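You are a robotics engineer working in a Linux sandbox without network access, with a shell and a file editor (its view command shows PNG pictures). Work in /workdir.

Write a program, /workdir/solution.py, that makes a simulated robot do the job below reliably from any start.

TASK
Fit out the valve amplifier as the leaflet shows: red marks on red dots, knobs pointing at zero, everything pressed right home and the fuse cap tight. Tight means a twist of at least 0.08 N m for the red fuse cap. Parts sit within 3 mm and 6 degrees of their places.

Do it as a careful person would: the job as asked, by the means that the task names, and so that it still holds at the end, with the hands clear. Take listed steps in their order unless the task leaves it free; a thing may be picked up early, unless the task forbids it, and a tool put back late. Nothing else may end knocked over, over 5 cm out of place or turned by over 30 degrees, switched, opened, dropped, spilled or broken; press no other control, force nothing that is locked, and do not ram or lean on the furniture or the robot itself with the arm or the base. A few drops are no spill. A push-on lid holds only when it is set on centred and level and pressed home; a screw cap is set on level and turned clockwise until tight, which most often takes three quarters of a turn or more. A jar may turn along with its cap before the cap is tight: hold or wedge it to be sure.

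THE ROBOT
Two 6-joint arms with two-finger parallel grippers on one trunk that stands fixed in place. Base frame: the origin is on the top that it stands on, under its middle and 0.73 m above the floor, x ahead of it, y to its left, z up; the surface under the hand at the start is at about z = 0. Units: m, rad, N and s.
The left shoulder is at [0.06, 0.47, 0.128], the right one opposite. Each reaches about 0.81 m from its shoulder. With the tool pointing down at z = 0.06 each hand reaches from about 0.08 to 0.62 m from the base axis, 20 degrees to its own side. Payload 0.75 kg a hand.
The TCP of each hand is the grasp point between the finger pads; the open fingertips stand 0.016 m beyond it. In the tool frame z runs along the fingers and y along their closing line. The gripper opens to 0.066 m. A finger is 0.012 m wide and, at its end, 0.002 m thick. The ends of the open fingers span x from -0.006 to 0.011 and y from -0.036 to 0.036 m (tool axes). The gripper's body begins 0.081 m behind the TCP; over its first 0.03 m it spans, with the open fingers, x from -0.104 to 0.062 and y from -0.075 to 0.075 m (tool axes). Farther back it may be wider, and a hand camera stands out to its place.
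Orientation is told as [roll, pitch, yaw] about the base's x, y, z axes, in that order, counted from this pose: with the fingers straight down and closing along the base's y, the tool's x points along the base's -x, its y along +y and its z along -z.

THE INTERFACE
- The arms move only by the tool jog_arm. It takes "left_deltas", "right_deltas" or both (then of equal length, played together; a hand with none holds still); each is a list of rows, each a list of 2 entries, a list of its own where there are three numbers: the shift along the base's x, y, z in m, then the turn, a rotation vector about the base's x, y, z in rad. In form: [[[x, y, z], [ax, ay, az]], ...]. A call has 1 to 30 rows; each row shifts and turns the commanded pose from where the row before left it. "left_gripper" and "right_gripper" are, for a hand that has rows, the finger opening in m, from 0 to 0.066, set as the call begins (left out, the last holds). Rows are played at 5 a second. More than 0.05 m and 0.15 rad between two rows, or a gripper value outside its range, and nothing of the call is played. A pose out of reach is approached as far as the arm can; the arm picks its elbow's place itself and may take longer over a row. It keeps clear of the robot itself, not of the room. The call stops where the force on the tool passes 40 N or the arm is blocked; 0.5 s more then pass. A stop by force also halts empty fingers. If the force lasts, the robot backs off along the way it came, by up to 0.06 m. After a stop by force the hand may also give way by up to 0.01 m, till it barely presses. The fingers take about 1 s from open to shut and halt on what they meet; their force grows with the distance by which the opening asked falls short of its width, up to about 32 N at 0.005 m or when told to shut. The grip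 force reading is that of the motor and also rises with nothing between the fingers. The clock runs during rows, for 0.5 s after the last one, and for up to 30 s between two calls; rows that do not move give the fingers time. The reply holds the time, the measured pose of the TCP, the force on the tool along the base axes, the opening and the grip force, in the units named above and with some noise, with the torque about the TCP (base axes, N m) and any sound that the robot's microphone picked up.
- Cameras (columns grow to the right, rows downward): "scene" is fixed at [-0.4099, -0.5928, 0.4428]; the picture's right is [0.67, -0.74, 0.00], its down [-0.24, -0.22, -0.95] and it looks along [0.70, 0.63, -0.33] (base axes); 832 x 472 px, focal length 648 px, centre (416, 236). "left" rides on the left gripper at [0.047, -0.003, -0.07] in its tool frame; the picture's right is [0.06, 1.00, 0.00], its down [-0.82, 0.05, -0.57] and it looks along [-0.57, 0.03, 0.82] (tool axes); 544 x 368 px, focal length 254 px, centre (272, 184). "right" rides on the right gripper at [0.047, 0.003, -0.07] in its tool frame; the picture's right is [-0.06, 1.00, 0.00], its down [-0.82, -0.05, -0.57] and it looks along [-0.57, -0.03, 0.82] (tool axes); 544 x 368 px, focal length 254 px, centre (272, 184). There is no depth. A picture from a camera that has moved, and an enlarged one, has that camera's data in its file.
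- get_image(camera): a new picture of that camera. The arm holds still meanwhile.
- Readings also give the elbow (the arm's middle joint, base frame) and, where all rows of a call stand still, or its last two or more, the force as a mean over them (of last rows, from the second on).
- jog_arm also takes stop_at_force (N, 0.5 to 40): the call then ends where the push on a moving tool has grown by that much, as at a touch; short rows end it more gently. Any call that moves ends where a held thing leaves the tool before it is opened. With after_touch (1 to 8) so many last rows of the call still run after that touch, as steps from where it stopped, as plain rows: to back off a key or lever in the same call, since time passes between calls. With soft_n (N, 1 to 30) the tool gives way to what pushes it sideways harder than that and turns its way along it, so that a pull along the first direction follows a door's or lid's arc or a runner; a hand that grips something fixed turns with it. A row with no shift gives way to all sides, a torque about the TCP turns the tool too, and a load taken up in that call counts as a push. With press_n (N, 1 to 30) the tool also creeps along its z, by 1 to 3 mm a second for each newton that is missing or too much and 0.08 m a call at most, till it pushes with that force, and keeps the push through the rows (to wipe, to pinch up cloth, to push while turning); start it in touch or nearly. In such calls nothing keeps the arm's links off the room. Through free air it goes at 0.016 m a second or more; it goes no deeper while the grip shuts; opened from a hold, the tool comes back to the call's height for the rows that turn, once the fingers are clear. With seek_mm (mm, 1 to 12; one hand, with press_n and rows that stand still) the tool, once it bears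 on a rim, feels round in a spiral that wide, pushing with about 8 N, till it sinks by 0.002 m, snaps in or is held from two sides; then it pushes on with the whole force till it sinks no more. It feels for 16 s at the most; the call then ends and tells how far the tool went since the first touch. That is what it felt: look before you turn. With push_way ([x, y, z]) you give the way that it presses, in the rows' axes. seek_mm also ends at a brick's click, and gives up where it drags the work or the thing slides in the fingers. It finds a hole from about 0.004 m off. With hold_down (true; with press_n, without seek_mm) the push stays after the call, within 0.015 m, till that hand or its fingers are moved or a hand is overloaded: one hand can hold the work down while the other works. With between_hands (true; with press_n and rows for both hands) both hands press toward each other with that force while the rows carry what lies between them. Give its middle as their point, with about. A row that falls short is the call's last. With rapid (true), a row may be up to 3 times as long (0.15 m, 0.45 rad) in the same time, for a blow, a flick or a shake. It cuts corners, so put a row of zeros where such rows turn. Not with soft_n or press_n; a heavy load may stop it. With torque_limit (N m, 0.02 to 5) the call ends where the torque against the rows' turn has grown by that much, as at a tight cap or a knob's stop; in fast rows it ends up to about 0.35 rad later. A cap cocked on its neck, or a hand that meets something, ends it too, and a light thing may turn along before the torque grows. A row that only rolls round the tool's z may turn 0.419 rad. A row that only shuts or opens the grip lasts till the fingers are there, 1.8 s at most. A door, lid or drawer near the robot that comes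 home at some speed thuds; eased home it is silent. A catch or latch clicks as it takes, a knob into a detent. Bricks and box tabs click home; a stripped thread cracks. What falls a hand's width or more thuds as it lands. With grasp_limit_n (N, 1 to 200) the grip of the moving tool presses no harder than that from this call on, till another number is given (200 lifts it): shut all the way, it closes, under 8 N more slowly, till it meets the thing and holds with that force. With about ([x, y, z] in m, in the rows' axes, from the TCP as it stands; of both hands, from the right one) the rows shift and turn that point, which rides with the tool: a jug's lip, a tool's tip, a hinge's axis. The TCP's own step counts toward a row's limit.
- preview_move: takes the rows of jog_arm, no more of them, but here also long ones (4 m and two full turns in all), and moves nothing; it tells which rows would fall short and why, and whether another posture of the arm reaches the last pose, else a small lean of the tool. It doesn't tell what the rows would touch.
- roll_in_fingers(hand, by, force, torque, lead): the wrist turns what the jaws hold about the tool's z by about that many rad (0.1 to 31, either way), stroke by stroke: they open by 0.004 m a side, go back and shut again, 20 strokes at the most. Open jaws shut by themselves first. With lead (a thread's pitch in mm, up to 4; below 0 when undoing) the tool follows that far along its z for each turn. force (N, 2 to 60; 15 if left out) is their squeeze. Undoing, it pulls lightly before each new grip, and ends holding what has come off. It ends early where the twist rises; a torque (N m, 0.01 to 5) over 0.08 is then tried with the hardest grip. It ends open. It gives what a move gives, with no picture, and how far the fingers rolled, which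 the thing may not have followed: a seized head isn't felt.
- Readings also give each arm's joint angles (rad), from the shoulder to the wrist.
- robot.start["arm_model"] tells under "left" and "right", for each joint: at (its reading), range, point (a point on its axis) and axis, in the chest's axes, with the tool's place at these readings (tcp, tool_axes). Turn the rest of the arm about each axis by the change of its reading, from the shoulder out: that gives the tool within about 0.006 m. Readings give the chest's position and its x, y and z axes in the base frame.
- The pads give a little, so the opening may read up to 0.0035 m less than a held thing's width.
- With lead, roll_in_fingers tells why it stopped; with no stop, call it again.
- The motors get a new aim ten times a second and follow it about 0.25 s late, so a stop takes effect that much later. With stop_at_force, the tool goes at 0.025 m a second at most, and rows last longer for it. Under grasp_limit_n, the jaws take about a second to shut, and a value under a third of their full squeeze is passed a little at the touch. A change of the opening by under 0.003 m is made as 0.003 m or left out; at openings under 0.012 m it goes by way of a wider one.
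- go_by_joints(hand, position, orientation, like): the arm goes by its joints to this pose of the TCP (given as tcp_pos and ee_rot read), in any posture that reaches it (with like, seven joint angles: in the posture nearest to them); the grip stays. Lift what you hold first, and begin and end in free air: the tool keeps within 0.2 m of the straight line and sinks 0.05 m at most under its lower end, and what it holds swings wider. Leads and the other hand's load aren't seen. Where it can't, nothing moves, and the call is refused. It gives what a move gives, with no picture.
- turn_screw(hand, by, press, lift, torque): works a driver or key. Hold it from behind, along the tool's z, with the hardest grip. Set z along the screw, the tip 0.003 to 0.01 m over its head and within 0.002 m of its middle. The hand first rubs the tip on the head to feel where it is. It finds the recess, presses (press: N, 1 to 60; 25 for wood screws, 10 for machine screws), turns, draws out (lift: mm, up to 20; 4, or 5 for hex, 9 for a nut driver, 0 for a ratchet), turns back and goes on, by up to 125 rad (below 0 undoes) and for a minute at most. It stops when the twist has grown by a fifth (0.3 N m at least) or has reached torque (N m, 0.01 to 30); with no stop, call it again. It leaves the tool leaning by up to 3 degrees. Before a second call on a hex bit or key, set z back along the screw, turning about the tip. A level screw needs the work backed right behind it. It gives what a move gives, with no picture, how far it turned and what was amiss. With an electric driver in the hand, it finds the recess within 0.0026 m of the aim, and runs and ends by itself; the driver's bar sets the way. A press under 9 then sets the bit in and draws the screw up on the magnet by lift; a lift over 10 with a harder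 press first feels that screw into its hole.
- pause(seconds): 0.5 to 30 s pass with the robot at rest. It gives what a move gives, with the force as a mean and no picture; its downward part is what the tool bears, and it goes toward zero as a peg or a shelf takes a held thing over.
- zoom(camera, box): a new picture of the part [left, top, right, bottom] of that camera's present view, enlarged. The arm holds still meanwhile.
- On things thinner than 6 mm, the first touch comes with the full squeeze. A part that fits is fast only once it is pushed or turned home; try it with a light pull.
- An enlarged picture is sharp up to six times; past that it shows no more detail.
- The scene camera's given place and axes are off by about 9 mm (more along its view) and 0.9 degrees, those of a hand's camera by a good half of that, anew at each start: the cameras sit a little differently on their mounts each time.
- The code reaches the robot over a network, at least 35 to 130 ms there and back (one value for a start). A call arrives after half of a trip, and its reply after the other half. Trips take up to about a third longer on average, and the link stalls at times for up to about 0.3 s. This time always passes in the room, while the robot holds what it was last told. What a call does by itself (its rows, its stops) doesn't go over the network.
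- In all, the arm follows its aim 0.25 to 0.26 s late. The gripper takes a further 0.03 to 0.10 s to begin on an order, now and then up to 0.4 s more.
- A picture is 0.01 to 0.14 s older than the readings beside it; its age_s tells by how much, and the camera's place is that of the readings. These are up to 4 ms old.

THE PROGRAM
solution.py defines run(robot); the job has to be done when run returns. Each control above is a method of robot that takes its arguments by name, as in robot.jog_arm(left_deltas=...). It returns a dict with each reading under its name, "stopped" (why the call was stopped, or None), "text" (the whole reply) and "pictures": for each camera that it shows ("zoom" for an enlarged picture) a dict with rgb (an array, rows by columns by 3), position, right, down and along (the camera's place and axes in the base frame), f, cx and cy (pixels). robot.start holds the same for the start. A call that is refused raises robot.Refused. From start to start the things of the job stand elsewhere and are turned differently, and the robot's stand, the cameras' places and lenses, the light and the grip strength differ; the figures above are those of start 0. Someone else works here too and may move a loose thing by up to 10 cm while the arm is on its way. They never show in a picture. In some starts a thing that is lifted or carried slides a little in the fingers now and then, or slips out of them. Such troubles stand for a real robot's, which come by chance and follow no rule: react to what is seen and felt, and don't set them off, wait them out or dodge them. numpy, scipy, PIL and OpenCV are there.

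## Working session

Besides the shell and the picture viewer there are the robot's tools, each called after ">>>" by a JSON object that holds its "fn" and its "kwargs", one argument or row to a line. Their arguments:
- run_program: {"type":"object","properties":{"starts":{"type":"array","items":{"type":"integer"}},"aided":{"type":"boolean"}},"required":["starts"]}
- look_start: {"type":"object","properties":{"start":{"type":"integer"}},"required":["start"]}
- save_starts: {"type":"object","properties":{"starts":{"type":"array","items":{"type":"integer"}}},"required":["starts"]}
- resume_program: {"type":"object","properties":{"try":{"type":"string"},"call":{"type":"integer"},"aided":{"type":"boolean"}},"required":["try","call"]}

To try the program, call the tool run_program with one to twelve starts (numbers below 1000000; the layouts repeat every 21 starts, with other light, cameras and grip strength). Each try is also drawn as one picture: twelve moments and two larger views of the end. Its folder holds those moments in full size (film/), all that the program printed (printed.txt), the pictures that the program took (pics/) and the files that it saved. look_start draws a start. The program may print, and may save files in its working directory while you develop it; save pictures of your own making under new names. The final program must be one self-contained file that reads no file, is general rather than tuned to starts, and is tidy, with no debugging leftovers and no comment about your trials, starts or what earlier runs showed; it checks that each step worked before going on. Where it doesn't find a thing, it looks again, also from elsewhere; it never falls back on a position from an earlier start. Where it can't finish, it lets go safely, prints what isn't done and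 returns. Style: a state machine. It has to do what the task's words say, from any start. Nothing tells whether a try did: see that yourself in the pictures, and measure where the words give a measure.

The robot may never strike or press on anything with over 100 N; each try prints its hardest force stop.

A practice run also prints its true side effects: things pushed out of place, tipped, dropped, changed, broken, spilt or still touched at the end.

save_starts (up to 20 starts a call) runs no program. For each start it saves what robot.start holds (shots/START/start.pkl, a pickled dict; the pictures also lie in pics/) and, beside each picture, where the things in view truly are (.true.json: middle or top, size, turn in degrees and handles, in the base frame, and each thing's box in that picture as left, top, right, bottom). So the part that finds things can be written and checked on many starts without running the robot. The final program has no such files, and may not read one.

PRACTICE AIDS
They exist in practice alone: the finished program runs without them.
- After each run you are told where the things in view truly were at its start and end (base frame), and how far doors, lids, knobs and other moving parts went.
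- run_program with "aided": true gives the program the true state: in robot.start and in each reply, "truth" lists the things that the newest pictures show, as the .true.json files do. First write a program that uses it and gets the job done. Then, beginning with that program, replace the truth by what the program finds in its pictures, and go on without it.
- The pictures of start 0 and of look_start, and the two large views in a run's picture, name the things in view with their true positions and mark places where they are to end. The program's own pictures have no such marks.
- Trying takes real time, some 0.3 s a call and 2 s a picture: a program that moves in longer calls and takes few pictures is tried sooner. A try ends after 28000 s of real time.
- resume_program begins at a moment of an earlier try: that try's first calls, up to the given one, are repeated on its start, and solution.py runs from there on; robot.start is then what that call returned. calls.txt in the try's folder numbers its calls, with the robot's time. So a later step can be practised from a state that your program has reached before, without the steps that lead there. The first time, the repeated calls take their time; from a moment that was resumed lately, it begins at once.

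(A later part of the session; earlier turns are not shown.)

```bash
cd /workdir && cat src/58_things.py src/60_looking.py
```

```text
# ------------------------------------------------------------------------------------------------
# The kinds of things, how they rest and how they are held
# ------------------------------------------------------------------------------------------------

@dataclass
class Stance:
    """A way to rest: the pose over the point of the table under the middle, and the turns that look unlike.

    Below the floor the thing is hidden in a block. The odds are less than one for a rare stance.
    """
    pose: np.ndarray
    turns: np.ndarray
    floor: float
    odds: float


def stance(shape, leaning=0.0, turns=(0.0,), lowest=0.0, floor=-1.0, odds=1.0):
    pose = turn("x", leaning * DEG) @ shift(-shape.middle * UP)
    return Stance(shift(UP * (lowest - moved(pose, shape.corners)[:, 2].min())) @ pose, np.array(turns), floor, odds)


@dataclass
class Hold:
    """A grip across the z axis, in mm: its height, how far the TCP stands back, the thing's width.

    The fingertips stay above the lowest height.
    """
    height: float
    back: float
    width: float
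    azimuth: float = 0.0
    cost: float = 0.0
    lowest: float = -99.0


@dataclass(eq=False)
class Kind:
    """A kind of thing.

    spot: the look and the radius of the patch by which it is noticed from afar
    depth: the way from its first touch at its place till it is home
    stop: the height over home at which the hand's push ends; below zero for a part that snaps in
    push: the most force that it gets on that way
    headroom: how far over its place it is brought first
    side_view: how far from its axis the holding hand's camera has to be to see it well
    swing: how far it may swing between the pads from one look to the next
    sides: from how many sides round its z axis it can be gripped in the same way
    """
    name: str
    shape: Shape
    solids: list
    stances: list
    spot: tuple
    holds: list = field(default_factory=list)
    depth: float = 0.0
    stop: float = -3 * MM
    push: float = 0.0
    headroom: float = 0.03
    side_view: float = 1e-6
    swing: float = 0.1
    sides: int = 24

    @cached_property
    def balls(self):
        return np.vstack([solid.balls() for solid in self.solids])

    @cached_property
    def tips(self):
        """The lowest points of a part, which meet its place first."""
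        corners = self.shape.corners
        return corners[corners[:, 2] < corners[:, 2].min() + 0.1 * MM]

    @cached_property
    def size(self):
        return length(np.ptp(self.shape.corners, axis=0))


def plug_in(name, shape, radius, top, leaning, look, holds):
    stances = [stance(shape, lowest=BLOCK_TOP - 16 * MM, floor=BLOCK_TOP - 0.5 * MM), stance(shape, leaning, circle(36))]
    holds = [Hold(height, back, width, cost=cost + (back / 13) ** 2 / 2, lowest=lowest)
             for height, width, cost, lowest in holds for back in (0, 6, 10)]
    return Kind(name, shape, [cylinder(radius, 0, top), cylinder(0.011, -0.016, 0)], stances, (look, 0.02), holds,
                depth=16 * MM, push=29.0, side_view=0.06)


def knob(name, shape, radius):
    holds = [Hold(height, back, 2 * radius, cost=cost, lowest=3)
             for height, back, cost in ((12, 8, 0.0), (13, 10, 0.2), (15, 11, 0.5))]
    return Kind(name, shape, [cylinder(radius * MM, 0, 0.019)], [stance(shape)], ("bright", radius * MM), holds,
                depth=10 * MM, push=29.0, swing=0.05)


SMALL_VALVE = plug_in("small valve", SMALL_VALVE_SHAPE, 0.015, 0.073, 91, "dark",
                      [(40, 28, 0, 22), (53, 28, 0.2, 22), (61, 28, 1.5, 22)])
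LARGE_VALVE = plug_in("large valve", LARGE_VALVE_SHAPE, 0.0194, 0.091, 86, "dark", [(54, 38.8, 0, 22), (10, 30.6, 2, -99)])
CAPACITOR = plug_in("capacitor", CAPACITOR_SHAPE, 0.0168, 0.062, 90, "blue", [(33, 33.6, 0, 12), (46, 33.6, 0.2, 12)])
FUSE = Kind("fuse", FUSE_SHAPE, [cylinder(3.2 * MM, 0, 0.032)],
            [stance(FUSE_SHAPE, lowest=5 * MM, floor=FUSE_BLOCK_TOP), stance(FUSE_SHAPE, 90, circle(36)[:18], odds=0.5),
             stance(FUSE_SHAPE, odds=0.4)],
            ("bright", 0.005), [Hold(27, 11, 6.3)], depth=22 * MM, stop=9 * MM, push=5.0, side_view=0.08, swing=0.03)
CAP = Kind("fuse cap", CAP_SHAPE, [cylinder(0.011, 0, 0.022)], [stance(CAP_SHAPE)], ("red", 0.011),
           [Hold(14, 6, 21.6)], depth=6 * MM, stop=MM, push=5.0, swing=0.02)
LARGE_KNOB, SMALL_KNOB = knob("large knob", LARGE_KNOB_SHAPE, 15.8), knob("small knob", SMALL_KNOB_SHAPE, 10.8)
GUARD = Kind("guard", GUARD_SHAPE, [box([-0.081, -0.032, -0.011], [0.081, 0.032, 0.1065]),
                                    box([-0.024, -0.006, 0.1065], [0.024, 0.006, 0.132])],
             [stance(GUARD_SHAPE, 0, circle(48)[:24]), stance(GUARD_SHAPE, 90, circle(48))], ("dark", 0.05),
             [Hold(125, 4, 12), Hold(125, 5, 48, 90 * DEG, cost=0.5)], depth=11 * MM, push=31.0, headroom=0.1, sides=2)
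VALVE_BLOCK = Kind("valve block", VALVE_BLOCK_SHAPE, [box([-0.062, -0.062, 0], [0.062, 0.062, BLOCK_TOP])],
                   [stance(VALVE_BLOCK_SHAPE, 0, circle(48)[:12])], ("wood", 0.06))
FUSE_BLOCK = Kind("fuse block", FUSE_BLOCK_SHAPE, [box([-0.02, -0.02, 0], [0.02, 0.02, FUSE_BLOCK_TOP])],
                  [stance(FUSE_BLOCK_SHAPE, 0, circle(32)[:8])], ("wood", 0.02))
LEAFLET = Kind("leaflet", LEAFLET_SHAPE,
               [box([-0.215, -0.1, -0.01], [0.215, 0.1, 0.012]),
                box([-0.215, 0, -0.2], [0.215, 0.332, 0.005]).at(shift([0, -0.096, 0]) @ turn("x", 54 * DEG))],
               [stance(LEAFLET_SHAPE, 0, DEG * np.arange(-110, -69, 2.0), 2 * MM)], ("bright", 0.1))
CAMERA_ON_TOOL = np.array([0.047, 0.0, -0.07])
FINGERTIP = MM * np.array([[-4, 0, 16], [9, 0, 16]])
PLUG_INS = SMALL_VALVE, LARGE_VALVE, CAPACITOR
LOOK_ALIKES = {SMALL_VALVE: LARGE_VALVE, LARGE_VALVE: SMALL_VALVE, SMALL_KNOB: LARGE_KNOB, LARGE_KNOB: SMALL_KNOB}


def holes_for(kind, things):
    """The mouths of the blocks' holes in which a kind of part can stand."""
    block, holes = (FUSE_BLOCK, [UP * FUSE_BLOCK_TOP]) if kind is FUSE else (VALVE_BLOCK, BLOCK_HOLES)
    return [hole for thing in things if thing.kind is block for hole in moved(flattened(thing.pose), holes)]


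@dataclass(eq=False)
class Thing:
    """A thing in the room. It has a home, in the chassis frame, once it is fitted; its turn is that about its z."""
    kind: Kind
    pose: np.ndarray
    home: np.ndarray = None
    turn_known: bool = False

    @property
    def middle(self):
        return place(self.pose, self.kind.shape.middle)

    @property
    def solids(self):
        return [solid.at(self.pose) for solid in self.kind.solids]

    @property
    def bodies(self):
        """The corners of each piece that can hide something."""
        return [moved(self.pose, piece.corners) for piece in self.kind.shape.body]


@dataclass
class Step:
    """A part and its place in the chassis frame; the turns are those that will do there."""
    kind: Kind
    home: np.ndarray
    turns: np.ndarray = field(default_factory=lambda: np.zeros(1))

    @property
    def homes(self):
        return self.home @ turn("z", self.turns)


STEPS = [Step(SMALL_VALVE, shift([*VALVE_SOCKETS[0], SOCKET_TOP])),
         Step(SMALL_VALVE, shift([*VALVE_SOCKETS[1], SOCKET_TOP])),
         Step(LARGE_VALVE, shift([*VALVE_SOCKETS[2], SOCKET_TOP])),
         Step(CAPACITOR, shift([*CAPACITOR_SOCKET, SOCKET_TOP])),
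         Step(FUSE, shift([*FUSE_HOLDER, PLATE - 11 * MM]), circle(24)),
         Step(CAP, shift([*FUSE_HOLDER, PLATE + 5 * MM]), circle(24)),
         Step(LARGE_KNOB, shift([*SHAFTS[0], PLATE + 2 * MM])),
         Step(SMALL_KNOB, shift([*SHAFTS[1], PLATE + 2 * MM])),
         Step(GUARD, shift([*JACKS.mean(0), PLATE + MM]), circle(2))]


@dataclass
class Grip:
    """The tool's pose in a thing's frame, the open fingers' least gap, the thing's width, and its place along the pads."""
    pose: np.ndarray
    gap: float
    cost: float
    width: float = 0.0
    back: float = 0.0
    lost: bool = False


def grips_at(kind, hold):
    """The grips of a hold that keep the hand clear of the part.

    A grip costs more if it leans, or if the hand's camera would see the part only from its end.
    """
    tilt, gap = DEG * np.arange(-135, 136, 7.5), hold.width * MM + 0.009
    poses = shift(UP * hold.height * MM) @ pointing(hold.azimuth, tilt, 0) @ shift(-UP * hold.back * MM)
    costs = hold.cost + 0.6 * (tilt / (45 * DEG)) ** 2
    costs += 4 * np.maximum(1 - length(place(poses, CAMERA_ON_TOOL)[:, :2]) / kind.side_view, 0).clip(max=0.5)
    room = clearance(*placed_balls(poses, gripper_balls(gap + 0.008)), kind.solids)
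    good = (room > 2 * MM) & (moved(poses, FINGERTIP)[..., 2].min(1) > hold.lowest * MM)
    return [Grip(pose, gap, cost, hold.width * MM, hold.back * MM) for pose, cost in zip(poses[good], costs[good])]


def rim_grips():
    """Grips on the edge of the guard's roof, by which it can be turned round while it lies on its side."""
    along, tilt, roll = grid([-0.03, 0, 0.03], DEG * np.arange(-45, 46, 15), circle(2))
    edges = shift(np.outer(along, [1, 0, 0]) + MM * np.array([0, 28, 105.5])) @ turn("x", -90 * DEG)
    costs = 2 + 30 * np.abs(along) + 0.6 * (tilt / (45 * DEG)) ** 2
    return [Grip(pose, 0.013, cost, 2 * MM, 8 * MM)
            for pose, cost in zip(edges @ pointing(0, tilt, roll) @ shift(-UP * 8 * MM), costs)]


@cache
def grips_for(kind):
    """All grips on a kind of part: those from one side, then the same from each other side."""
    grips = [grip for hold in kind.holds for grip in grips_at(kind, hold)] + (rim_grips() if kind is GUARD else [])
    return [replace(grip, pose=side @ grip.pose) for side in turn("z", circle(kind.sides)) for grip in grips]


def presses_for(kind):
    """The poses in which the fingertips, nearly shut, bear on the top of a part."""
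    azimuth, tilt, roll = grid(circle(8), DEG * np.array([0, 10, 20, 30]), circle(12))
    poses = shift(UP * kind.shape.corners[:, 2].max()) @ pointing(azimuth, tilt, roll) @ shift(-FINGERTIP.mean(0))
    return [Grip(pose, 4 * MM, (angle / (15 * DEG)) ** 2) for pose, angle in zip(poses, tilt)]
# ------------------------------------------------------------------------------------------------
# Where to look from, and finding out how the arms and cameras truly sit
# ------------------------------------------------------------------------------------------------

# Things are looked at this far above the picture's middle, where the fingers are not in the way.
SIGHT_LINE = turn("x", 23 * DEG)


def vantages(arm, target, distances, tilts, azimuths=circle(12), rolls=circle(12)):
    """Postures in reach that look at the target, with the distance, tilt and azimuth of each."""
    distance, tilt, azimuth, roll = grid(distances, tilts, azimuths, rolls)
    cameras = (shift(target) @ pointing(azimuth, tilt, roll) @ shift(-distance[:, None] * UP)
               @ inverse(SIGHT_LINE))
    joints = arm.solve(cameras @ inverse(arm.mount), margin=0.06)
    good = np.isfinite(joints[:, 0])
    return joints[good], distance[good], tilt[good], azimuth[good]


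def in_sight(arm, joints, points):
    """For each posture, which points show in the picture beside the open fingers."""
    local = moved(inverse(tool_pose(arm.side, joints) @ arm.mount), points)
    across, down = np.moveaxis(local[..., :2] / np.maximum(local[..., 2:], 1e-3), -1, 0)
    inside = (np.abs(across) < 0.98) & (np.abs(down) < 0.67)
    return inside & ((down < -0.24) | (np.abs(across - 0.04) < 0.26 + 0.3 * np.maximum(down, 0)))


def calibrate(arms, sightings, chassis):
    """Fits the joints' offsets and the cameras' mounts to sightings of the chassis.

    A sighting is a view and the camera's pose in the chassis frame. The chassis lies flat on the
    table and stays put from one sighting to the next, but for a jump when someone moves it.
    Returns how far each sighting disagrees, in mm.
    """
    mounts = [arm.given_mount for arm in arms]
    owners = np.array([arms.index(view.arm) for view, _ in sightings])
    motors = np.array([view.motors for view, _ in sightings])
    seen = inverse(np.array([camera for _, camera in sightings])) @ shift(UP * PLATE)
    level = shift(UP * PLATE)
    weights = np.array([1, 1, 1, 0.25, 0.25, 0.25]) / MM
    spread = np.tile([0.05, 0.02, 0.02, 0.06, 0.04, 0.06, 0.004, 0.004, 0.008, 0.012, 0.012, 0.012], len(arms))

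    def plates(x):
        poses = np.empty_like(seen)
        for index, (arm, own) in enumerate(zip(arms, x.reshape(-1, 12))):
            mine = owners == index
            poses[mine] = tool_pose(arm.side, motors[mine] + own[:6]) @ mounts[index] @ motion(own[6:]) @ seen[mine]
        return inverse(chassis @ level) @ poses

    def misses(x, scale):
        errors = numbers(plates(x)) * weights
        groups = [errors[:, 2:5]] + [(errors[step:] - errors[:-step])[:, [0, 1, 5]] / 2 for step in (1, 2, 3)]
        softened = [group / (1 + (group ** 2).sum(1, keepdims=True) / scale ** 2) ** 0.45 for group in groups]
        return np.concatenate([group.ravel() / 0.4 for group in softened] + [x / spread])

    x = np.zeros(12 * len(arms))
    for scale in (30, 8, 3, 1.5):
        x = least_squares(misses, x, x_scale=spread, args=(scale,), method="lm").x
    for arm, mount, own in zip(arms, mounts, x.reshape(-1, 12)):
        arm.offsets, arm.mount = own[:6], mount @ motion(own[6:])
    return length((numbers(plates(x)) * weights)[:, 2:5])
```

```bash
cd /workdir && cat src/62_examining.py src/64_finding.py
```

```text
# ------------------------------------------------------------------------------------------------
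# Fitting things at rest and things in a hand
# ------------------------------------------------------------------------------------------------

FAINT_FIT, GOOD_FIT, FAIR_FIT, PLAIN_FIT = 0.18, 0.3, 0.35, 0.5
WIDE_REACHES = 5 * MM, 3 * MM, 1.5 * MM, MM


def floor_under(thing):
    """The height below which a thing that stands in a block is hidden."""
    return thing.kind.stances[0].floor if upright(thing.pose) and thing.pose[2, 3] > 2.5 * MM else -1.0


def fit_resting(views, thing, reaches, slack=0.01, marks=False):
    """Fits a thing that rests as before, up to about the slack from where it was."""
    shape = thing.kind.shape
    if upright(thing.pose):
        frame, tumble = on_table(*thing.middle[:2], heading(thing.pose), thing.middle[2]), (0.01, 0.01)
    else:
        frame = on_table(*thing.middle[:2], np.arctan2(thing.pose[1, 2], thing.pose[0, 2]), thing.middle[2])
        tumble = (0.15 if marks else 0.005, 0.015)
    spin = 0.2 if marks or not upright(thing.pose) or len(thing.kind.stances[0].turns) > 1 else 1e-4
    return fit_outlines(views, shape.pieces if marks else shape.body, thing.pose, frame,
                        [slack, slack, 1.2 * MM, *tumble, spin], reaches, floor_under(thing))


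def find_near(views, kind, point, radius, stances=None, cell=2 * MM):
    """The best fit of a thing of that kind, resting in any way, within the radius of the point."""
    steps = np.arange(-round(radius / cell), round(radius / cell) + 1) * cell
    shifts = plane(steps, steps, 0.0).reshape(-1, 3)
    fits = []
    for rest in stances or kind.stances:
        poses = on_table(point[0], point[1], rest.turns) @ rest.pose
        scores = sum(scan_outline(view, kind.shape.body, poses, shifts, cell, floor=rest.floor,
                                  spacing=max(1.5 * cell, kind.size / 30)) for view in views)
        best_pose, best_shift = np.unravel_index(scores.argmax(), scores.shape)
        guess = Thing(kind, shift(shifts[best_shift]) @ poses[best_pose])
        fits.append((fit_resting(views, guess, (2.5 * cell, 3 * MM, 1.5 * MM)), rest.odds))
    return max(fits, key=lambda entry: entry[0].score * entry[1])[0]


def fit_in_block(view, fuse):
    """Fits the fuse where its block holds it; by itself it shows too little, since it mirrors the wood."""
    block = find_near([view], FUSE_BLOCK, fuse.middle, 0.02)
    pose = shift(place(block.pose @ FUSE.stances[0].pose) - place(fuse.pose)) @ fuse.pose
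    fit = fit_resting([view], Thing(FUSE, pose), (1.2 * MM, MM), 0.4 * MM)
    return fit if block.score > GOOD_FIT else block


def find_holder(view, expected, radius):
    """The fit of the fuse holder on the plate, within the radius of the expected pose."""
    steps = np.arange(-radius, radius + MM / 2, MM)
    shifts = plane(steps, steps, 0.0).reshape(-1, 3) @ expected[:3, :3].T
    start = shift(shifts[scan_outline(view, HOLDER_SHAPE.body, expected[None], shifts, MM).argmax()]) @ expected
    return fit_outlines([view], HOLDER_SHAPE.body, expected, expected, [radius, radius, 0.7 * MM, 1e-4, 1e-4, 1e-4],
                        (2 * MM, 1.2 * MM), start=start)


def mark_shown(view, fit, shape):
    """Whether the fit found the mark that tells a part's turn: by its edges, or as redder than beside it."""
    index = len(shape.body)
    line = shape.marks[0].corners.mean(0) + np.outer(np.linspace(-4, 4, 9), UP * MM)
    colours = sample(view.logs(0.7), view.project(moved(fit.pose @ turn("z", np.array([0, -0.35, 0.35])), line)))
    on, *beside = np.median(colours[..., 0] - colours[..., 1], 1)
    return fit.amount[index] > 0.012 and (fit.support[index] > 0.5 or on - min(beside) > 0.3)


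def pivot(thing, grip):
    """The frame between the pads that hold a part: y across them and z along the part."""
    frame = thing.pose @ grip.pose @ shift(UP * grip.back)
    frame[:3, 0] = unit(np.cross(frame[:3, 1], thing.pose[:3, 2] - 1e-3 * frame[:3, 2]))
    frame[:3, 2] = np.cross(frame[:3, 0], frame[:3, 1])
    return frame


def likely_errors(kind):
    """Poses in a part's frame to begin fits from, where its edges could be taken for each other."""
    if kind is FUSE:
        return shift(np.outer([0, -5, 5], UP * MM))
    return turn("z", DEG * np.array([0, -7, 7] if kind.shape.marks else [0]))


def best_fit(fits):
    return max(fits, key=lambda fit: fit.score)


def fit_held(views, thing, grip, reaches, slack=1.0, starts=(np.eye(4),), **options):
    """Fits a part that the fingers hold; it can slide and swing between the pads, and roll a little."""
    roll = 0.15 if thing.kind.shape.marks else 0.015
    doubt = [4 * MM * slack, 1.5 * MM, 5 * MM * slack, 0.015, thing.kind.swing * slack, roll]
    return best_fit(fit_outlines(views, thing.kind.shape.pieces, thing.pose, pivot(thing, grip), doubt, reaches,
                                 start=thing.pose @ start, **options) for start in starts)


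def search_held(view, thing, grip):
    """Fits a part that may have slid or swung far between the pads."""
    frame, cell = pivot(thing, grip), 2 * MM
    poses = frame @ turn("y", DEG * np.arange(-120, 121, 6)) @ inverse(frame) @ thing.pose
    along, aside = grid(np.arange(-9, 10) * cell, np.arange(-9, 10) * cell)
    shifts = np.outer(along, frame[:3, 2]) + np.outer(aside, frame[:3, 0])
    scores = scan_outline(view, thing.kind.shape.body, poses, shifts, cell, spacing=thing.kind.size / 30)
    best_pose, best_shift = np.unravel_index(scores.argmax(), scores.shape)
    guess = Thing(thing.kind, shift(shifts[best_shift]) @ poses[best_pose])
    return fit_held([view], guess, replace(grip, pose=inverse(guess.pose) @ view.tool), WIDE_REACHES)
# ------------------------------------------------------------------------------------------------
# Finding things anywhere on the table: spots of the right colour and size, then fits of the shape
# ------------------------------------------------------------------------------------------------

MAP_CELL = 4 * MM
MAP_XS, MAP_YS = np.arange(-0.04, 0.66, MAP_CELL), np.arange(-0.54, 0.54, MAP_CELL)
# What there is to find, look-alikes together. The leaflet leans on a board at the table's far side.
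INVENTORY = [(LEAFLET,), (GUARD,), (VALVE_BLOCK,), (FUSE_BLOCK,), (CAPACITOR,), (CAP,),
             (LARGE_KNOB, SMALL_KNOB), (SMALL_VALVE, SMALL_VALVE, LARGE_VALVE), (FUSE,)]
FAR_SIDE = np.array([[0.6, y, 0] for y in (0.05, -0.15, 0.25)])


def seen_from_above(view, height):
    """The view's log colours on a level map, less the table's, and where the map is seen."""
    pixels = view.project(plane(MAP_XS, MAP_YS, height))
    logs, shown = sample(view.logs(1.2), pixels), view.shows_well(pixels)
    table = np.median(logs[shown], axis=0) if shown.any() else 0
    return (logs - table) * shown[..., None], np.float32(shown)


def likely_spots(views, look, radius, height, count):
    """The points at that height round which a patch of that radius has the look most."""
    total, weight = 0.0, 0.5
    for view in views:
        logs, shown = seen_from_above(view, height)
        channel = logs @ np.float32(LOOKS[look])
        (inner, cover), (outer, wide_cover) = ([cv2.GaussianBlur(image, (0, 0), share * radius / MAP_CELL)
                                                for image in (channel, shown)] for share in (0.6, 1.6))
        total = total + inner - cover * outer / (wide_cover + 1e-6)
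        weight = weight + cover
    response = total / weight
    peaks = (response == cv2.dilate(response, np.ones((int(radius / MAP_CELL) * 2 + 3,) * 2))) & (response > 0.05)
    return plane(MAP_XS, MAP_YS, height)[peaks][np.argsort(-response[peaks])[:count]]


def shares_shown(views, thing):
    points = moved(thing.pose, thing.kind.balls[:, :3])
    return np.array([view.shows_well(view.project(points)).mean() for view in views])


def best_views(views, thing):
    """The views that show most of a thing."""
    shares = shares_shown(views, thing)
    ranks = shares - 0.3 * np.array([length(place(view.pose) - thing.middle) for view in views])
    count, least = (len(views), 0.02) if thing.kind is LEAFLET else (3, max(0.6 * shares.max(), 0.1))
    return [views[index] for index in np.argsort(-ranks)[:count] if shares[index] > least]


def rescored(views, kind, fit, odds=1.0):
    """The fit, scored in each view by itself, since the views do not quite agree. It counts less if half hidden."""
    thing = Thing(kind, fit.pose)
    if fit.score <= FAINT_FIT or kind is LEAFLET:
        return fit
    fits = [fit_resting([view], thing, (2.5 * MM, 1.5 * MM), 2 * MM) for view in views]
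    score = np.average([each.score for each in fits], weights=[each.amount.sum() + 1e-9 for each in fits])
    return Fit(fit.pose, score * odds * min(0.4 + shares_shown(views, thing).max(), 1))


def candidates(views, bare_views, kind, things, earlier):
    """Yields fits of a kind of thing wherever there may be one: where one was, in a block, or at a likely spot."""
    for thing in earlier:
        if thing.kind is kind:
            near = best_views(views if floor_under(thing) > 0 else bare_views, thing)
            yield rescored(near, kind, fit_resting(near, thing, WIDE_REACHES[:3])) if near else Fit(thing.pose, FAIR_FIT)
    guesses = []
    for rest in kind.stances:
        if rest.floor > 0:
            guesses += [(0, hole, rest, 4 * MM, views) for hole in holes_for(kind, things)]
        else:
            height, count = place(rest.pose, kind.shape.middle)[2], int(np.clip(1.2 / kind.size, 4, 26))
            spots = FAR_SIDE if kind is LEAFLET else likely_spots(bare_views, *kind.spot, height, count)
            guesses += [(rank, spot, rest, 0.008 + kind.size / 4, bare_views) for rank, spot in enumerate(spots)]
    for _, point, rest, radius, usable in sorted(guesses, key=lambda guess: guess[0]):
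        near = best_views(usable, Thing(kind, on_table(*point[:2], 0) @ rest.pose))
        if near:
            yield rescored(near, kind, find_near(near, kind, point, radius, [rest], max(2.5 * MM, radius / 12)), rest.odds)


def identify(kinds, finder, refuted):
    """Finds one thing, with its score, for each of some kinds that may look alike, each at a place of its own.

    finder(kind) yields fits. A fit counts less where a close look has refuted such a thing.
    """
    places, options = [], {}
    for kind in dict.fromkeys(kinds):
        for fit in finder(kind):
            middle = Thing(kind, fit.pose).middle
            fit.score *= 0.6 ** sum(wrong.kind is kind and length(wrong.middle - middle) < kind.size / 3 for wrong in refuted)
            index = next((i for i, other in enumerate(places) if length(other - middle) < kind.size / 3), len(places))
            places += [middle] * (index == len(places))
            options[kind, index] = max(options.get((kind, index), fit), fit, key=lambda option: option.score)
            if len(kinds) == 1 and kind is not LEAFLET and fit.score > PLAIN_FIT:
                break
    fits = [[options.get((kind, index), Fit(None)) for index in range(len(places))] for kind in kinds]
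    scores = np.reshape([[fit.score for fit in row] for row in fits], (len(kinds), len(places)))
    trace("identify", kinds=kinds, scores=scores, places=places)
    return [(Thing(kinds[row], fits[row][column].pose), scores[row, column])
            for row, column in zip(*linear_sum_assignment(scores, True))]


def disc_on_map(breadth):
    return cv2.getStructuringElement(cv2.MORPH_ELLIPSE, (round(breadth / MAP_CELL),) * 2)


def find_clutter(views):
    """Boxes round what stands out from the table in all views; what is broad is taken to be tall.

    What is dark right beside the things that the views leave out is their shadow.
    """
    maps = [seen_from_above(view, 0.008) for view in views]
    count = sum(shown for _, shown in maps)
    sunny = cv2.erode(np.uint8(count > 0), disc_on_map(0.044)) > 0
    votes = 0
    for logs, shown in maps:
        grey = logs.mean(-1).clip(min=-0.3)
        blurred, cover = (cv2.GaussianBlur(image, (0, 0), 0.03 / MAP_CELL) for image in (grey, shown))
        light = np.maximum(logs.max(-1) - 0.15, grey - blurred / (cover + 1e-6))
        votes = votes + shown * ((light > 0.2) | (logs.min(-1) < -0.65) & sunny)
    occupied, solids = np.uint8(votes > 0.6 * count), []
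    for breadth, height in ((0.012, 0.035), (0.06, 0.15)):
        patches = cv2.morphologyEx(occupied, cv2.MORPH_OPEN, disc_on_map(breadth), borderValue=0)
        for contour in cv2.findContours(patches, cv2.RETR_EXTERNAL, cv2.CHAIN_APPROX_SIMPLE)[0]:
            middle, sides, angle = cv2.minAreaRect(contour)
            x, y = np.array([MAP_XS[0], MAP_YS[0]]) + MAP_CELL * np.array(middle)
            solids.append(Solid(on_table(x, y, angle * DEG), (*(MAP_CELL * (np.array(sides) + 1) / 2), height)))
    return solids


def take_stock(views, known, earlier, refuted):
    """The things that the views show beside the known ones, and boxes round whatever else is there.

    A part that shows but faintly is listed too, since it gets a close look before it is taken.
    """
    things, bare_views = list(known), views
    for group in INVENTORY:
        kinds = list(group)
        for thing in known:
            if thing.kind in kinds:
                kinds.remove(thing.kind)
        finder = partial(candidates, views, bare_views, things=things, earlier=earlier)
        found = identify(kinds, finder, refuted) if kinds else []
        plain = [solid.corners for thing, score in found if score >= FAIR_FIT for solid in thing.solids]
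        bare_views = [view.without(plain) for view in bare_views]
        things += [thing for thing, score in found if score >= (FAINT_FIT if thing.kind.holds else FAIR_FIT)]
    return things, find_clutter(bare_views)
```

```bash
cd /workdir && cat src/70_cell.py src/74_planning.py
```

```text
# ------------------------------------------------------------------------------------------------
# The work cell: both arms and what is known about the things round them
# ------------------------------------------------------------------------------------------------

UNSURVEYED = [box([-0.1, -0.7, 0], [0.8, 0.7, 0.15]), box([0.52, -0.25, 0], [0.8, 0.36, 0.27])]


class Cell:
    """With unrest above zero, choices stray from the cheapest, so that a new try differs from the last."""

    def __init__(self, robot):
        self.link = Link(robot)
        self.arms = [Arm(self.link, name) for name in SIDES]
        self.chassis = None
        self.things, self.refuted = [], []
        self.clutter = UNSURVEYED
        self.random = np.random.default_rng(0)
        self.unrest = 0.0

    def varied(self, costs):
        return costs + self.unrest * self.random.random(np.shape(costs))

    def other(self, arm):
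        return self.arms[1 - self.arms.index(arm)]

    def nearest(self, point):
        return min(self.arms, key=lambda arm: length(point - shoulder_of(arm.side)))

    @property
    def holder(self):
        return next((arm for arm in self.arms if arm.held), None)

    @property
    def fitted(self):
        return [thing for thing in self.things if thing.home is not None]

    @property
    def in_hand(self):
        return [arm.carried() for arm in self.arms if arm.held]

    def loose(self, kind):
        return [thing for thing in self.things if thing.kind is kind and thing.home is None]

    def refute(self, thing):
        """Forgets a thing that is not where it was; returns the setback that this is."""
        self.things.remove(thing)
        self.refuted.append(thing)
        return Missing(thing.kind)

    def set_chassis(self, pose):
        self.chassis = flattened(pose)
        for thing in self.fitted:
            thing.pose = self.chassis @ thing.home

    # Free space

    def furniture(self, but=None):
        """The solids that stand on the table."""
        held = [arm.held for arm in self.arms]
        solids = [solid for thing in self.things if thing is not but and thing not in held for solid in thing.solids]
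        if self.chassis is not None:
            solids += [solid.at(self.chassis) for solid in CHASSIS_SOLIDS]
        return [*solids, *ROBOT_BODY, *WORK_LIMITS, *self.clutter]

    def solids(self, arm):
        other = self.other(arm)
        carried = other.carried().solids if other.held else []
        return [TABLE, *self.furniture(), *arm_solids(other, other.joints), *carried]

    def room(self, arm):
        """How far the arm and its load are from everything else."""
        return arm_clearance(arm, arm.joints[None], self.solids(arm), arm.gap, arm.load)[0]

    def free_gap(self, arm, thing, tools, least, most):
        """The widest gap of the fingers that keeps them clear of all but the thing at the tool poses."""
        def room(gap):
            return np.array([arm_clearance(arm, arm.reach(tools), solids, gap) for solids in (self.furniture(thing), [TABLE])])

        needed = np.minimum(room(least) - 0.5 * MM, 4 * MM)
        return next((gap for gap in np.arange(min(most, WIDE_OPEN), least, -3.5 * MM) if np.all(room(gap) > needed)), least)

    def go(self, arm, goal, gap=None, more=()):
        """Takes the arm through free space to the goal joints."""
        width = arm.gap if gap is None else max(gap, arm.gap)
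        for path, pace in routes(arm, goal, [*self.solids(arm), *more], width, arm.load, self.random):
            if arm.can_follow(path):
                return arm.follow(path, min(pace, 0.7 if arm.held else 1.0), gap)
        arm.refused.append(goal)
        raise NoWay(f"no free way for the {arm.name} arm")

    def go_to_best(self, arm, postures, costs, more=(), margin=0.025):
        """Goes to the cheapest free posture that there is a way to; returns its index."""
        order = np.argsort(self.varied(costs))
        gap = None if arm.held else WIDE_OPEN
        solids = [*self.solids(arm), *more]
        free = (index for batch in np.array_split(order, len(order) // 60 + 1)
                for index in batch[arm_clearance(arm, postures[batch], solids, gap or arm.gap, arm.load) > margin])
        for index in itertools.islice((index for index in free if arm.leeway(postures[index]) > 0), 5):
            try:
                self.go(arm, postures[index], gap)
                return index
            except NoWay:
                continue
        raise NoWay(f"no free posture for the {arm.name} arm")

    def park(self, arm):
        rest = np.array([0.15 * -arm.side, -0.6, 1.85, 0, 1.7, 0]) + arm.offsets
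        if np.abs(arm.joints - rest)[:3].max() > 0.1:
            self.go(arm, rest)

    # Looking round

    def sees(self, arm, joints, points, but=None, more=()):
        """For each posture, which of the points show in the picture with nothing in front of them."""
        eyes, which = np.unique(place(tool_pose(arm.side, joints) @ arm.mount).round(3), axis=0, return_inverse=True)
        steps = np.geomspace(0.008, 0.2, 18)[:, None]
        rays = points[:, None] + unit(eyes[:, None] - points)[:, :, None] * steps
        clear = clearance(rays, np.zeros(len(steps)), [*self.furniture(but), *more]) > 0
        return clear[which.ravel()] & in_sight(arm, joints, points)

    def find_chassis(self, arm, doubt):
        """Looks where the chassis was, then over the middle of the table, till it shows."""
        places = [(0.34, 0.0), (0.42, 0.05), (0.25, 0.0), (0.34, 0.15), (0.34, -0.15)]
        for x, y in places if self.chassis is None else [self.chassis[:2, 3], *places]:
            joints, _, tilt, _ = vantages(arm, [x, y, PLATE], [0.36], DEG * np.array([10, 20, 30]))
            area = plane(x + np.linspace(-0.15, 0.15, 5), y + np.linspace(-0.2, 0.2, 5), PLATE).reshape(-1, 3)
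            costs = 0.1 * travel(arm.joints, joints) + tilt - 3 * in_sight(arm, joints, area).mean(1)
            self.go_to_best(arm, joints, costs, UNSURVEYED)
            chassis, seen = search_chassis(arm.look(), doubt, self.chassis)
            if len(seen) >= 6:
                chassis, seen = search_chassis(arm.look(moved(chassis, SPOT_PLACES), 0.02), doubt, chassis)
            trace("chassis", count=len(seen), chassis=chassis, arm=arm)
            if len(seen) >= 14:
                return self.set_chassis(chassis)
        raise Setback("the chassis is nowhere to be seen")

    def sight_chassis(self, arm, wanted=9):
        """Sightings of the chassis from postures as unlike each other as can be."""
        joints, *_ = vantages(arm, place(self.chassis, [-0.035, 0, PLATE]), [0.25, 0.31, 0.38],
                              DEG * np.array([8, 20, 32, 42]), circle(16), circle(16))
        shown = in_sight(arm, joints, moved(self.chassis, SPOT_PLACES)).mean(1)
        sightings, visited = [], [arm.joints]
        for _ in range(2 * wanted):
            novelty = np.min([length((joints - other) * [3, 2, 2, 2, 2, 0.5]) for other in visited], 0)
            costs = 0.15 * travel(arm.joints, joints) - novelty + 6 * np.maximum(0.85 - shown, 0)
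            visited.append(joints[self.go_to_best(arm, joints, costs)])
            view = arm.look(moved(self.chassis, SPOT_PLACES), 0.045)
            found, seen = search_chassis(view, UNCALIBRATED)
            if len(seen) >= 20:
                sightings.append((view, inverse(found) @ view.pose))
                self.set_chassis(found)
            if len(sightings) == wanted:
                return sightings
        raise Setback(f"the {arm.name} camera saw the chassis too seldom")

    def calibrate(self):
        sightings = []
        for arm in self.arms:
            self.park(self.other(arm))
            self.find_chassis(arm, UNCALIBRATED)
            sightings += self.sight_chassis(arm)
        errors = calibrate(self.arms, sightings, self.chassis)
        trace("calibrated", errors=errors.round(1))
        if np.percentile(errors, 75) > 2.0:
            raise Setback("the sightings of the chassis disagree")
        view, camera = sightings[-1]
        arm = view.arm
        self.set_chassis(tool_pose(arm.side, view.motors + arm.offsets) @ arm.mount @ inverse(camera))

    def overviews(self, arm):
        """Views that together cover the arm's half of the table, with all that is known left out."""
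        cells = plane(np.arange(0.0, 0.58, 0.03), arm.side * np.arange(-0.06, 0.5, 0.03), 0.02).reshape(-1, 3)
        cells = cells[np.min([solid.distance(cells) for solid in ROBOT_BODY], 0) > 0]
        targets = plane([0.08, 0.2, 0.32, 0.44, 0.52], arm.side * np.array([0.05, 0.2, 0.35]), 0.0).reshape(-1, 3)
        targets[:, :2] += min(self.unrest, 0.04) * self.random.normal(size=(len(targets), 2))
        joints = np.vstack([vantages(arm, target, [0.36], DEG * np.array([5, 18, 30]), circle(6))[0] for target in targets])
        sight = place(tool_pose(arm.side, joints) @ arm.mount)[:, None] - cells
        covers = in_sight(arm, joints, cells) & (unit(sight)[..., 2] > np.cos(42 * DEG))
        other = self.other(arm)
        known = [*ROBOT_BODY, *(solid.at(self.chassis) for solid in CHASSIS_SOLIDS), *arm_solids(other, other.joints),
                 *(solid for thing in self.fitted for solid in thing.solids)]
        need, views = np.ones(len(cells)), []
        while (need == 1).mean() > 0.02 and len(views) < 8:
            index = self.go_to_best(arm, joints, 3 * travel(arm.joints, joints) - covers @ need)
            loads = [solid for thing in self.in_hand for solid in thing.solids]
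            views.append(arm.look().without([solid.corners for solid in known + loads]))
            need[covers[index]] *= 0.15
        return views

    def survey(self):
        """Finds anew all that is loose on the table."""
        self.clutter, views = UNSURVEYED, []
        for arm in self.arms:
            self.park(self.other(arm))
            views += self.overviews(arm)
        known = self.fitted + self.in_hand
        earlier = [thing for thing in self.things if thing not in known]
        self.things, self.clutter = take_stock(views, known, earlier, self.refuted)
        trace("survey", views=views, cell=self)
# ------------------------------------------------------------------------------------------------
# Planning a part's way home. Where no one grip suits both ends, the part is set down on the way
# and taken again, by either hand: upright if that will do (a valve in the block, anything else on
# the table), or else lying in the open.
# ------------------------------------------------------------------------------------------------

LEG_COST, LAST_RESORT = 1.5, 30.0
# The costs that are good enough without any rest on the way, and with upright rests alone.
GOOD_ENOUGH = 2.5, 7.5


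def tool_costs(cell, arm, thing, tools, gap, rise):
    """How awkward the tool poses are, infinite where they can't be had.

    The hand has to be able to come and go along its fingers, and to lift the thing by the rise.
    """
    costs = np.full(len(tools), np.inf)
    joints = arm.solve(np.array([tools, shift(UP * rise) @ tools, tools @ shift(-UP * STAND_OFF)]), 0.03)
    fine = np.flatnonzero(np.ptp(joints, axis=0).max(-1) < 0.9)
    for some in np.array_split(fine, len(fine) // 300 + 1):
        room = arm_clearance(arm, joints[:, some], cell.furniture(thing), gap).min(0)
        over_table = arm_clearance(arm, joints[0, some], [TABLE], gap)
        leeway = arm.leeway(joints[:, some]).min(0)
        awkward = np.maximum(1 - leeway / 0.25, 0) ** 2 + np.maximum(1 - room / 0.012, 0) * 1.5
        costs[some] = np.where((room > 1.5 * MM) & (over_table > 0.5 * MM), awkward, np.inf)
    return costs


def hold_costs(cell, arm, thing, places, grips, rise=STAND_OFF, most_slant=10 * DEG):
    """How ill each grip suits the thing at each place: places by grips. The fingers should close level."""
    poses, gaps = np.array([grip.pose for grip in grips]), np.array([grip.gap for grip in grips])
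    slants = np.arcsin(np.abs(places[:, 2, :3] @ poses[:, :3, 1].T).clip(max=1))
    from_above = places[:, 2, :3] @ poses[:, :3, 2].T < 0.05
    costs = np.full(slants.shape, np.inf)
    for gap in np.unique(gaps):
        rows, columns = np.nonzero((slants < most_slant) & from_above & (gaps == gap))
        costs[rows, columns] = tool_costs(cell, arm, thing, places[rows] @ poses[columns], gap, rise)
    return costs + slants / (15 * DEG) + [grip.cost for grip in grips]


def fitting_costs(cell, arm, thing, step, grips):
    """As hold_costs, at the step's homes. It helps if the hand's own camera sees the red mark."""
    poses = np.array([grip.pose for grip in grips])
    costs = 0.5 * np.array([grip.cost for grip in grips])
    if thing.kind in PLUG_INS:
        costs += 0.25 * (1 + unit(place(poses, CAMERA_ON_TOOL)[:, :2])[:, 1])
    rise = thing.kind.depth + thing.kind.headroom
    return costs + hold_costs(cell, arm, thing, cell.chassis @ step.homes, grips, rise)


def open_places(cell, thing, pose, yaws, count):
    """The pose, taken to some of the places on the table that are well clear of all else."""
    poses = on_table(*grid(np.arange(0.11, 0.52, 0.03), np.arange(-0.33, 0.34, 0.03), yaws)) @ pose
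    free = clearance(*placed_balls(poses, thing.kind.balls), cell.furniture(thing)) > 0.022
    return poses[cell.random.permutation(np.flatnonzero(free))[:count]]


def standing_places(cell, thing):
    """Poses in which the thing can be stood upright, but for its turn."""
    if thing.kind in PLUG_INS:
        others = [other.middle for other in cell.things if other is not thing and other.kind in PLUG_INS]
        return shift(np.reshape([hole for hole in holes_for(thing.kind, cell.things)
                                 if all(length((hole - middle)[:2]) > 0.03 for middle in others)], (-1, 3)))
    yaws, count = (circle(12)[:6], 400) if thing.kind is GUARD else ([0.0], 40 * (thing.kind is not FUSE))
    return open_places(cell, thing, thing.kind.stances[0].pose, yaws, count)


def lying_places(cell, thing):
    """Poses in which the thing can be laid down, but for its turn."""
    can_lie = thing.kind in (*PLUG_INS, GUARD)
    return open_places(cell, thing, thing.kind.stances[can_lie].pose, circle(12), 300 * can_lie)


class Plan:
    """What it costs to get a part home with each grip, and from each rest.

    places: where it could be set down; a rest is such a place and a turn about the part's own axis
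    tables: hold_costs at the places; arms by places by sides by grips from one side
    direct, endings: the costs of getting home at once, and in the best way; arms by sides by grips
    remaining: the costs from the rests on; places by turns
    """

    def __init__(self, cell, thing, step):
        self.cell, self.thing, self.step = cell, thing, step
        self.grips, self.sides = grips_for(thing.kind), thing.kind.sides
        self.places, self.remaining = np.empty((0, 4, 4)), np.empty((0, self.sides))
        self.finders = [standing_places, lying_places]
        direct = self.by_sides(lambda arm: fitting_costs(cell, arm, thing, replace(step, turns=np.zeros(1)), self.grips))
        self.direct = np.min([np.roll(direct[:, 0], side, 1)
                              for side in range(0, self.sides, self.sides // len(step.turns))], 0)
        self.tables = direct[:, :0]
        self.endings = self.direct + (0 if thing.turn_known else np.inf)

    def by_sides(self, costs_for):
        costs = np.array([costs_for(arm) for arm in self.cell.arms], np.float32)
        return costs.reshape(*costs.shape[:2], self.sides, len(self.grips) // self.sides)

    def spread(self, endings, remaining):
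        """Lowers the endings and the remaining costs by what each makes of the other."""
        endings, remaining = endings.copy(), remaining.copy()
        for _ in range(3):
            for side in range(self.sides):
                onward = (self.tables + np.roll(endings, side, 1)[:, None]).min((0, 2, 3))
                remaining[:, side] = np.minimum(remaining[:, side], LEG_COST + onward)
            for side in range(self.sides):
                onward = (self.tables + remaining[:, side, None, None]).min(1, initial=np.inf)
                endings = np.minimum(endings, np.roll(onward, -side, 1))
        return endings, remaining

    def widen(self):
        """Takes the next kind of rests into the plan. The mark of a part is sure to show only when it stands."""
        places = self.finders.pop(0)(self.cell, self.thing)
        table = self.by_sides(lambda arm: hold_costs(self.cell, arm, self.thing, places, self.grips))
        self.places, self.tables = np.vstack([self.places, places]), np.hstack([self.tables, table])
        unknown = np.full((len(self.places), self.sides), LAST_RESORT, np.float32)
        self.endings, self.remaining = self.spread(self.direct, unknown)
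        if not self.thing.turn_known:
            standing = np.where(upright(self.places)[:, None], self.remaining, unknown)
            self.endings, self.remaining = self.spread(self.direct + np.inf, standing)

    def choose_grip(self):
        """The arm and the grip with which to take the part from where it rests."""
        cell, thing = self.cell, self.thing
        first = cell.varied(self.by_sides(
            lambda arm: hold_costs(cell, arm, thing, thing.pose[None], self.grips, most_slant=35 * DEG))[:, 0])
        for enough in GOOD_ENOUGH:
            if np.isfinite(first).any() and (first + self.endings).min() > enough:
                self.widen()
        costs = (first + self.endings).reshape(len(cell.arms), -1)
        if not np.isfinite(costs).any():
            raise Setback(f"no hand can take the {thing.kind.name} from where it is")
        which, index = np.unravel_index(costs.argmin(), costs.shape)
        trace("grip", cost=costs.min(), arm=cell.arms[which], grip=self.grips[index])
        return cell.arms[which], self.grips[index]

    def rest_costs(self, arm):
        """All rests, and what it costs to get the held part home by way of each."""
        rests = (self.places[:, None] @ turn("z", circle(self.sides))).reshape(-1, 4, 4)
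        return rests, hold_costs(self.cell, arm, self.thing, rests, [arm.grip])[:, 0] + self.remaining.ravel()

    def choose_home(self, arm):
        """The held part's home in the chassis frame, or None if it has to be set down first."""
        costs = fitting_costs(self.cell, arm, self.thing, self.step, [arm.grip])[:, 0]
        by_way_of_rests = self.rest_costs(arm)[1].min(initial=np.inf)
        trace("place", cost=costs.min(), index=by_way_of_rests)
        direct = self.thing.turn_known and costs.min() < by_way_of_rests + 0.5
        return self.step.homes[self.cell.varied(costs).argmin()] if direct else None

    def choose_rest(self, arm, in_the_open):
        """Where to set the held part down; as it hangs now if it has no better rest."""
        while True:
            rests, costs = self.rest_costs(arm)
            costs[upright(rests) & (in_the_open and self.thing.kind in PLUG_INS)] = np.inf
            costs += 2 * length(place(rests) - place(arm.carried().pose))
            if costs.min(initial=np.inf) < LAST_RESORT or not self.finders:
                return rests[self.cell.varied(costs).argmin()] if np.isfinite(costs).any() else self.last_rest(arm)
            self.widen()

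    def last_rest(self, arm):
        pose = shift(-arm.carried().middle) @ arm.held.pose
        pose[2, 3] -= moved(pose, self.thing.kind.shape.corners)[:, 2].min()
        places = open_places(self.cell, self.thing, pose, circle(12), 300)
        costs = tool_costs(self.cell, arm, self.thing, places @ arm.grip.pose, arm.grip.gap, STAND_OFF)
        if not np.isfinite(costs).any():
            raise Setback(f"there is no place for the {self.thing.kind.name} as it is held")
        return places[self.cell.varied(costs + length(place(places)[:, :2] - [0.3, 0])).argmin()]
```

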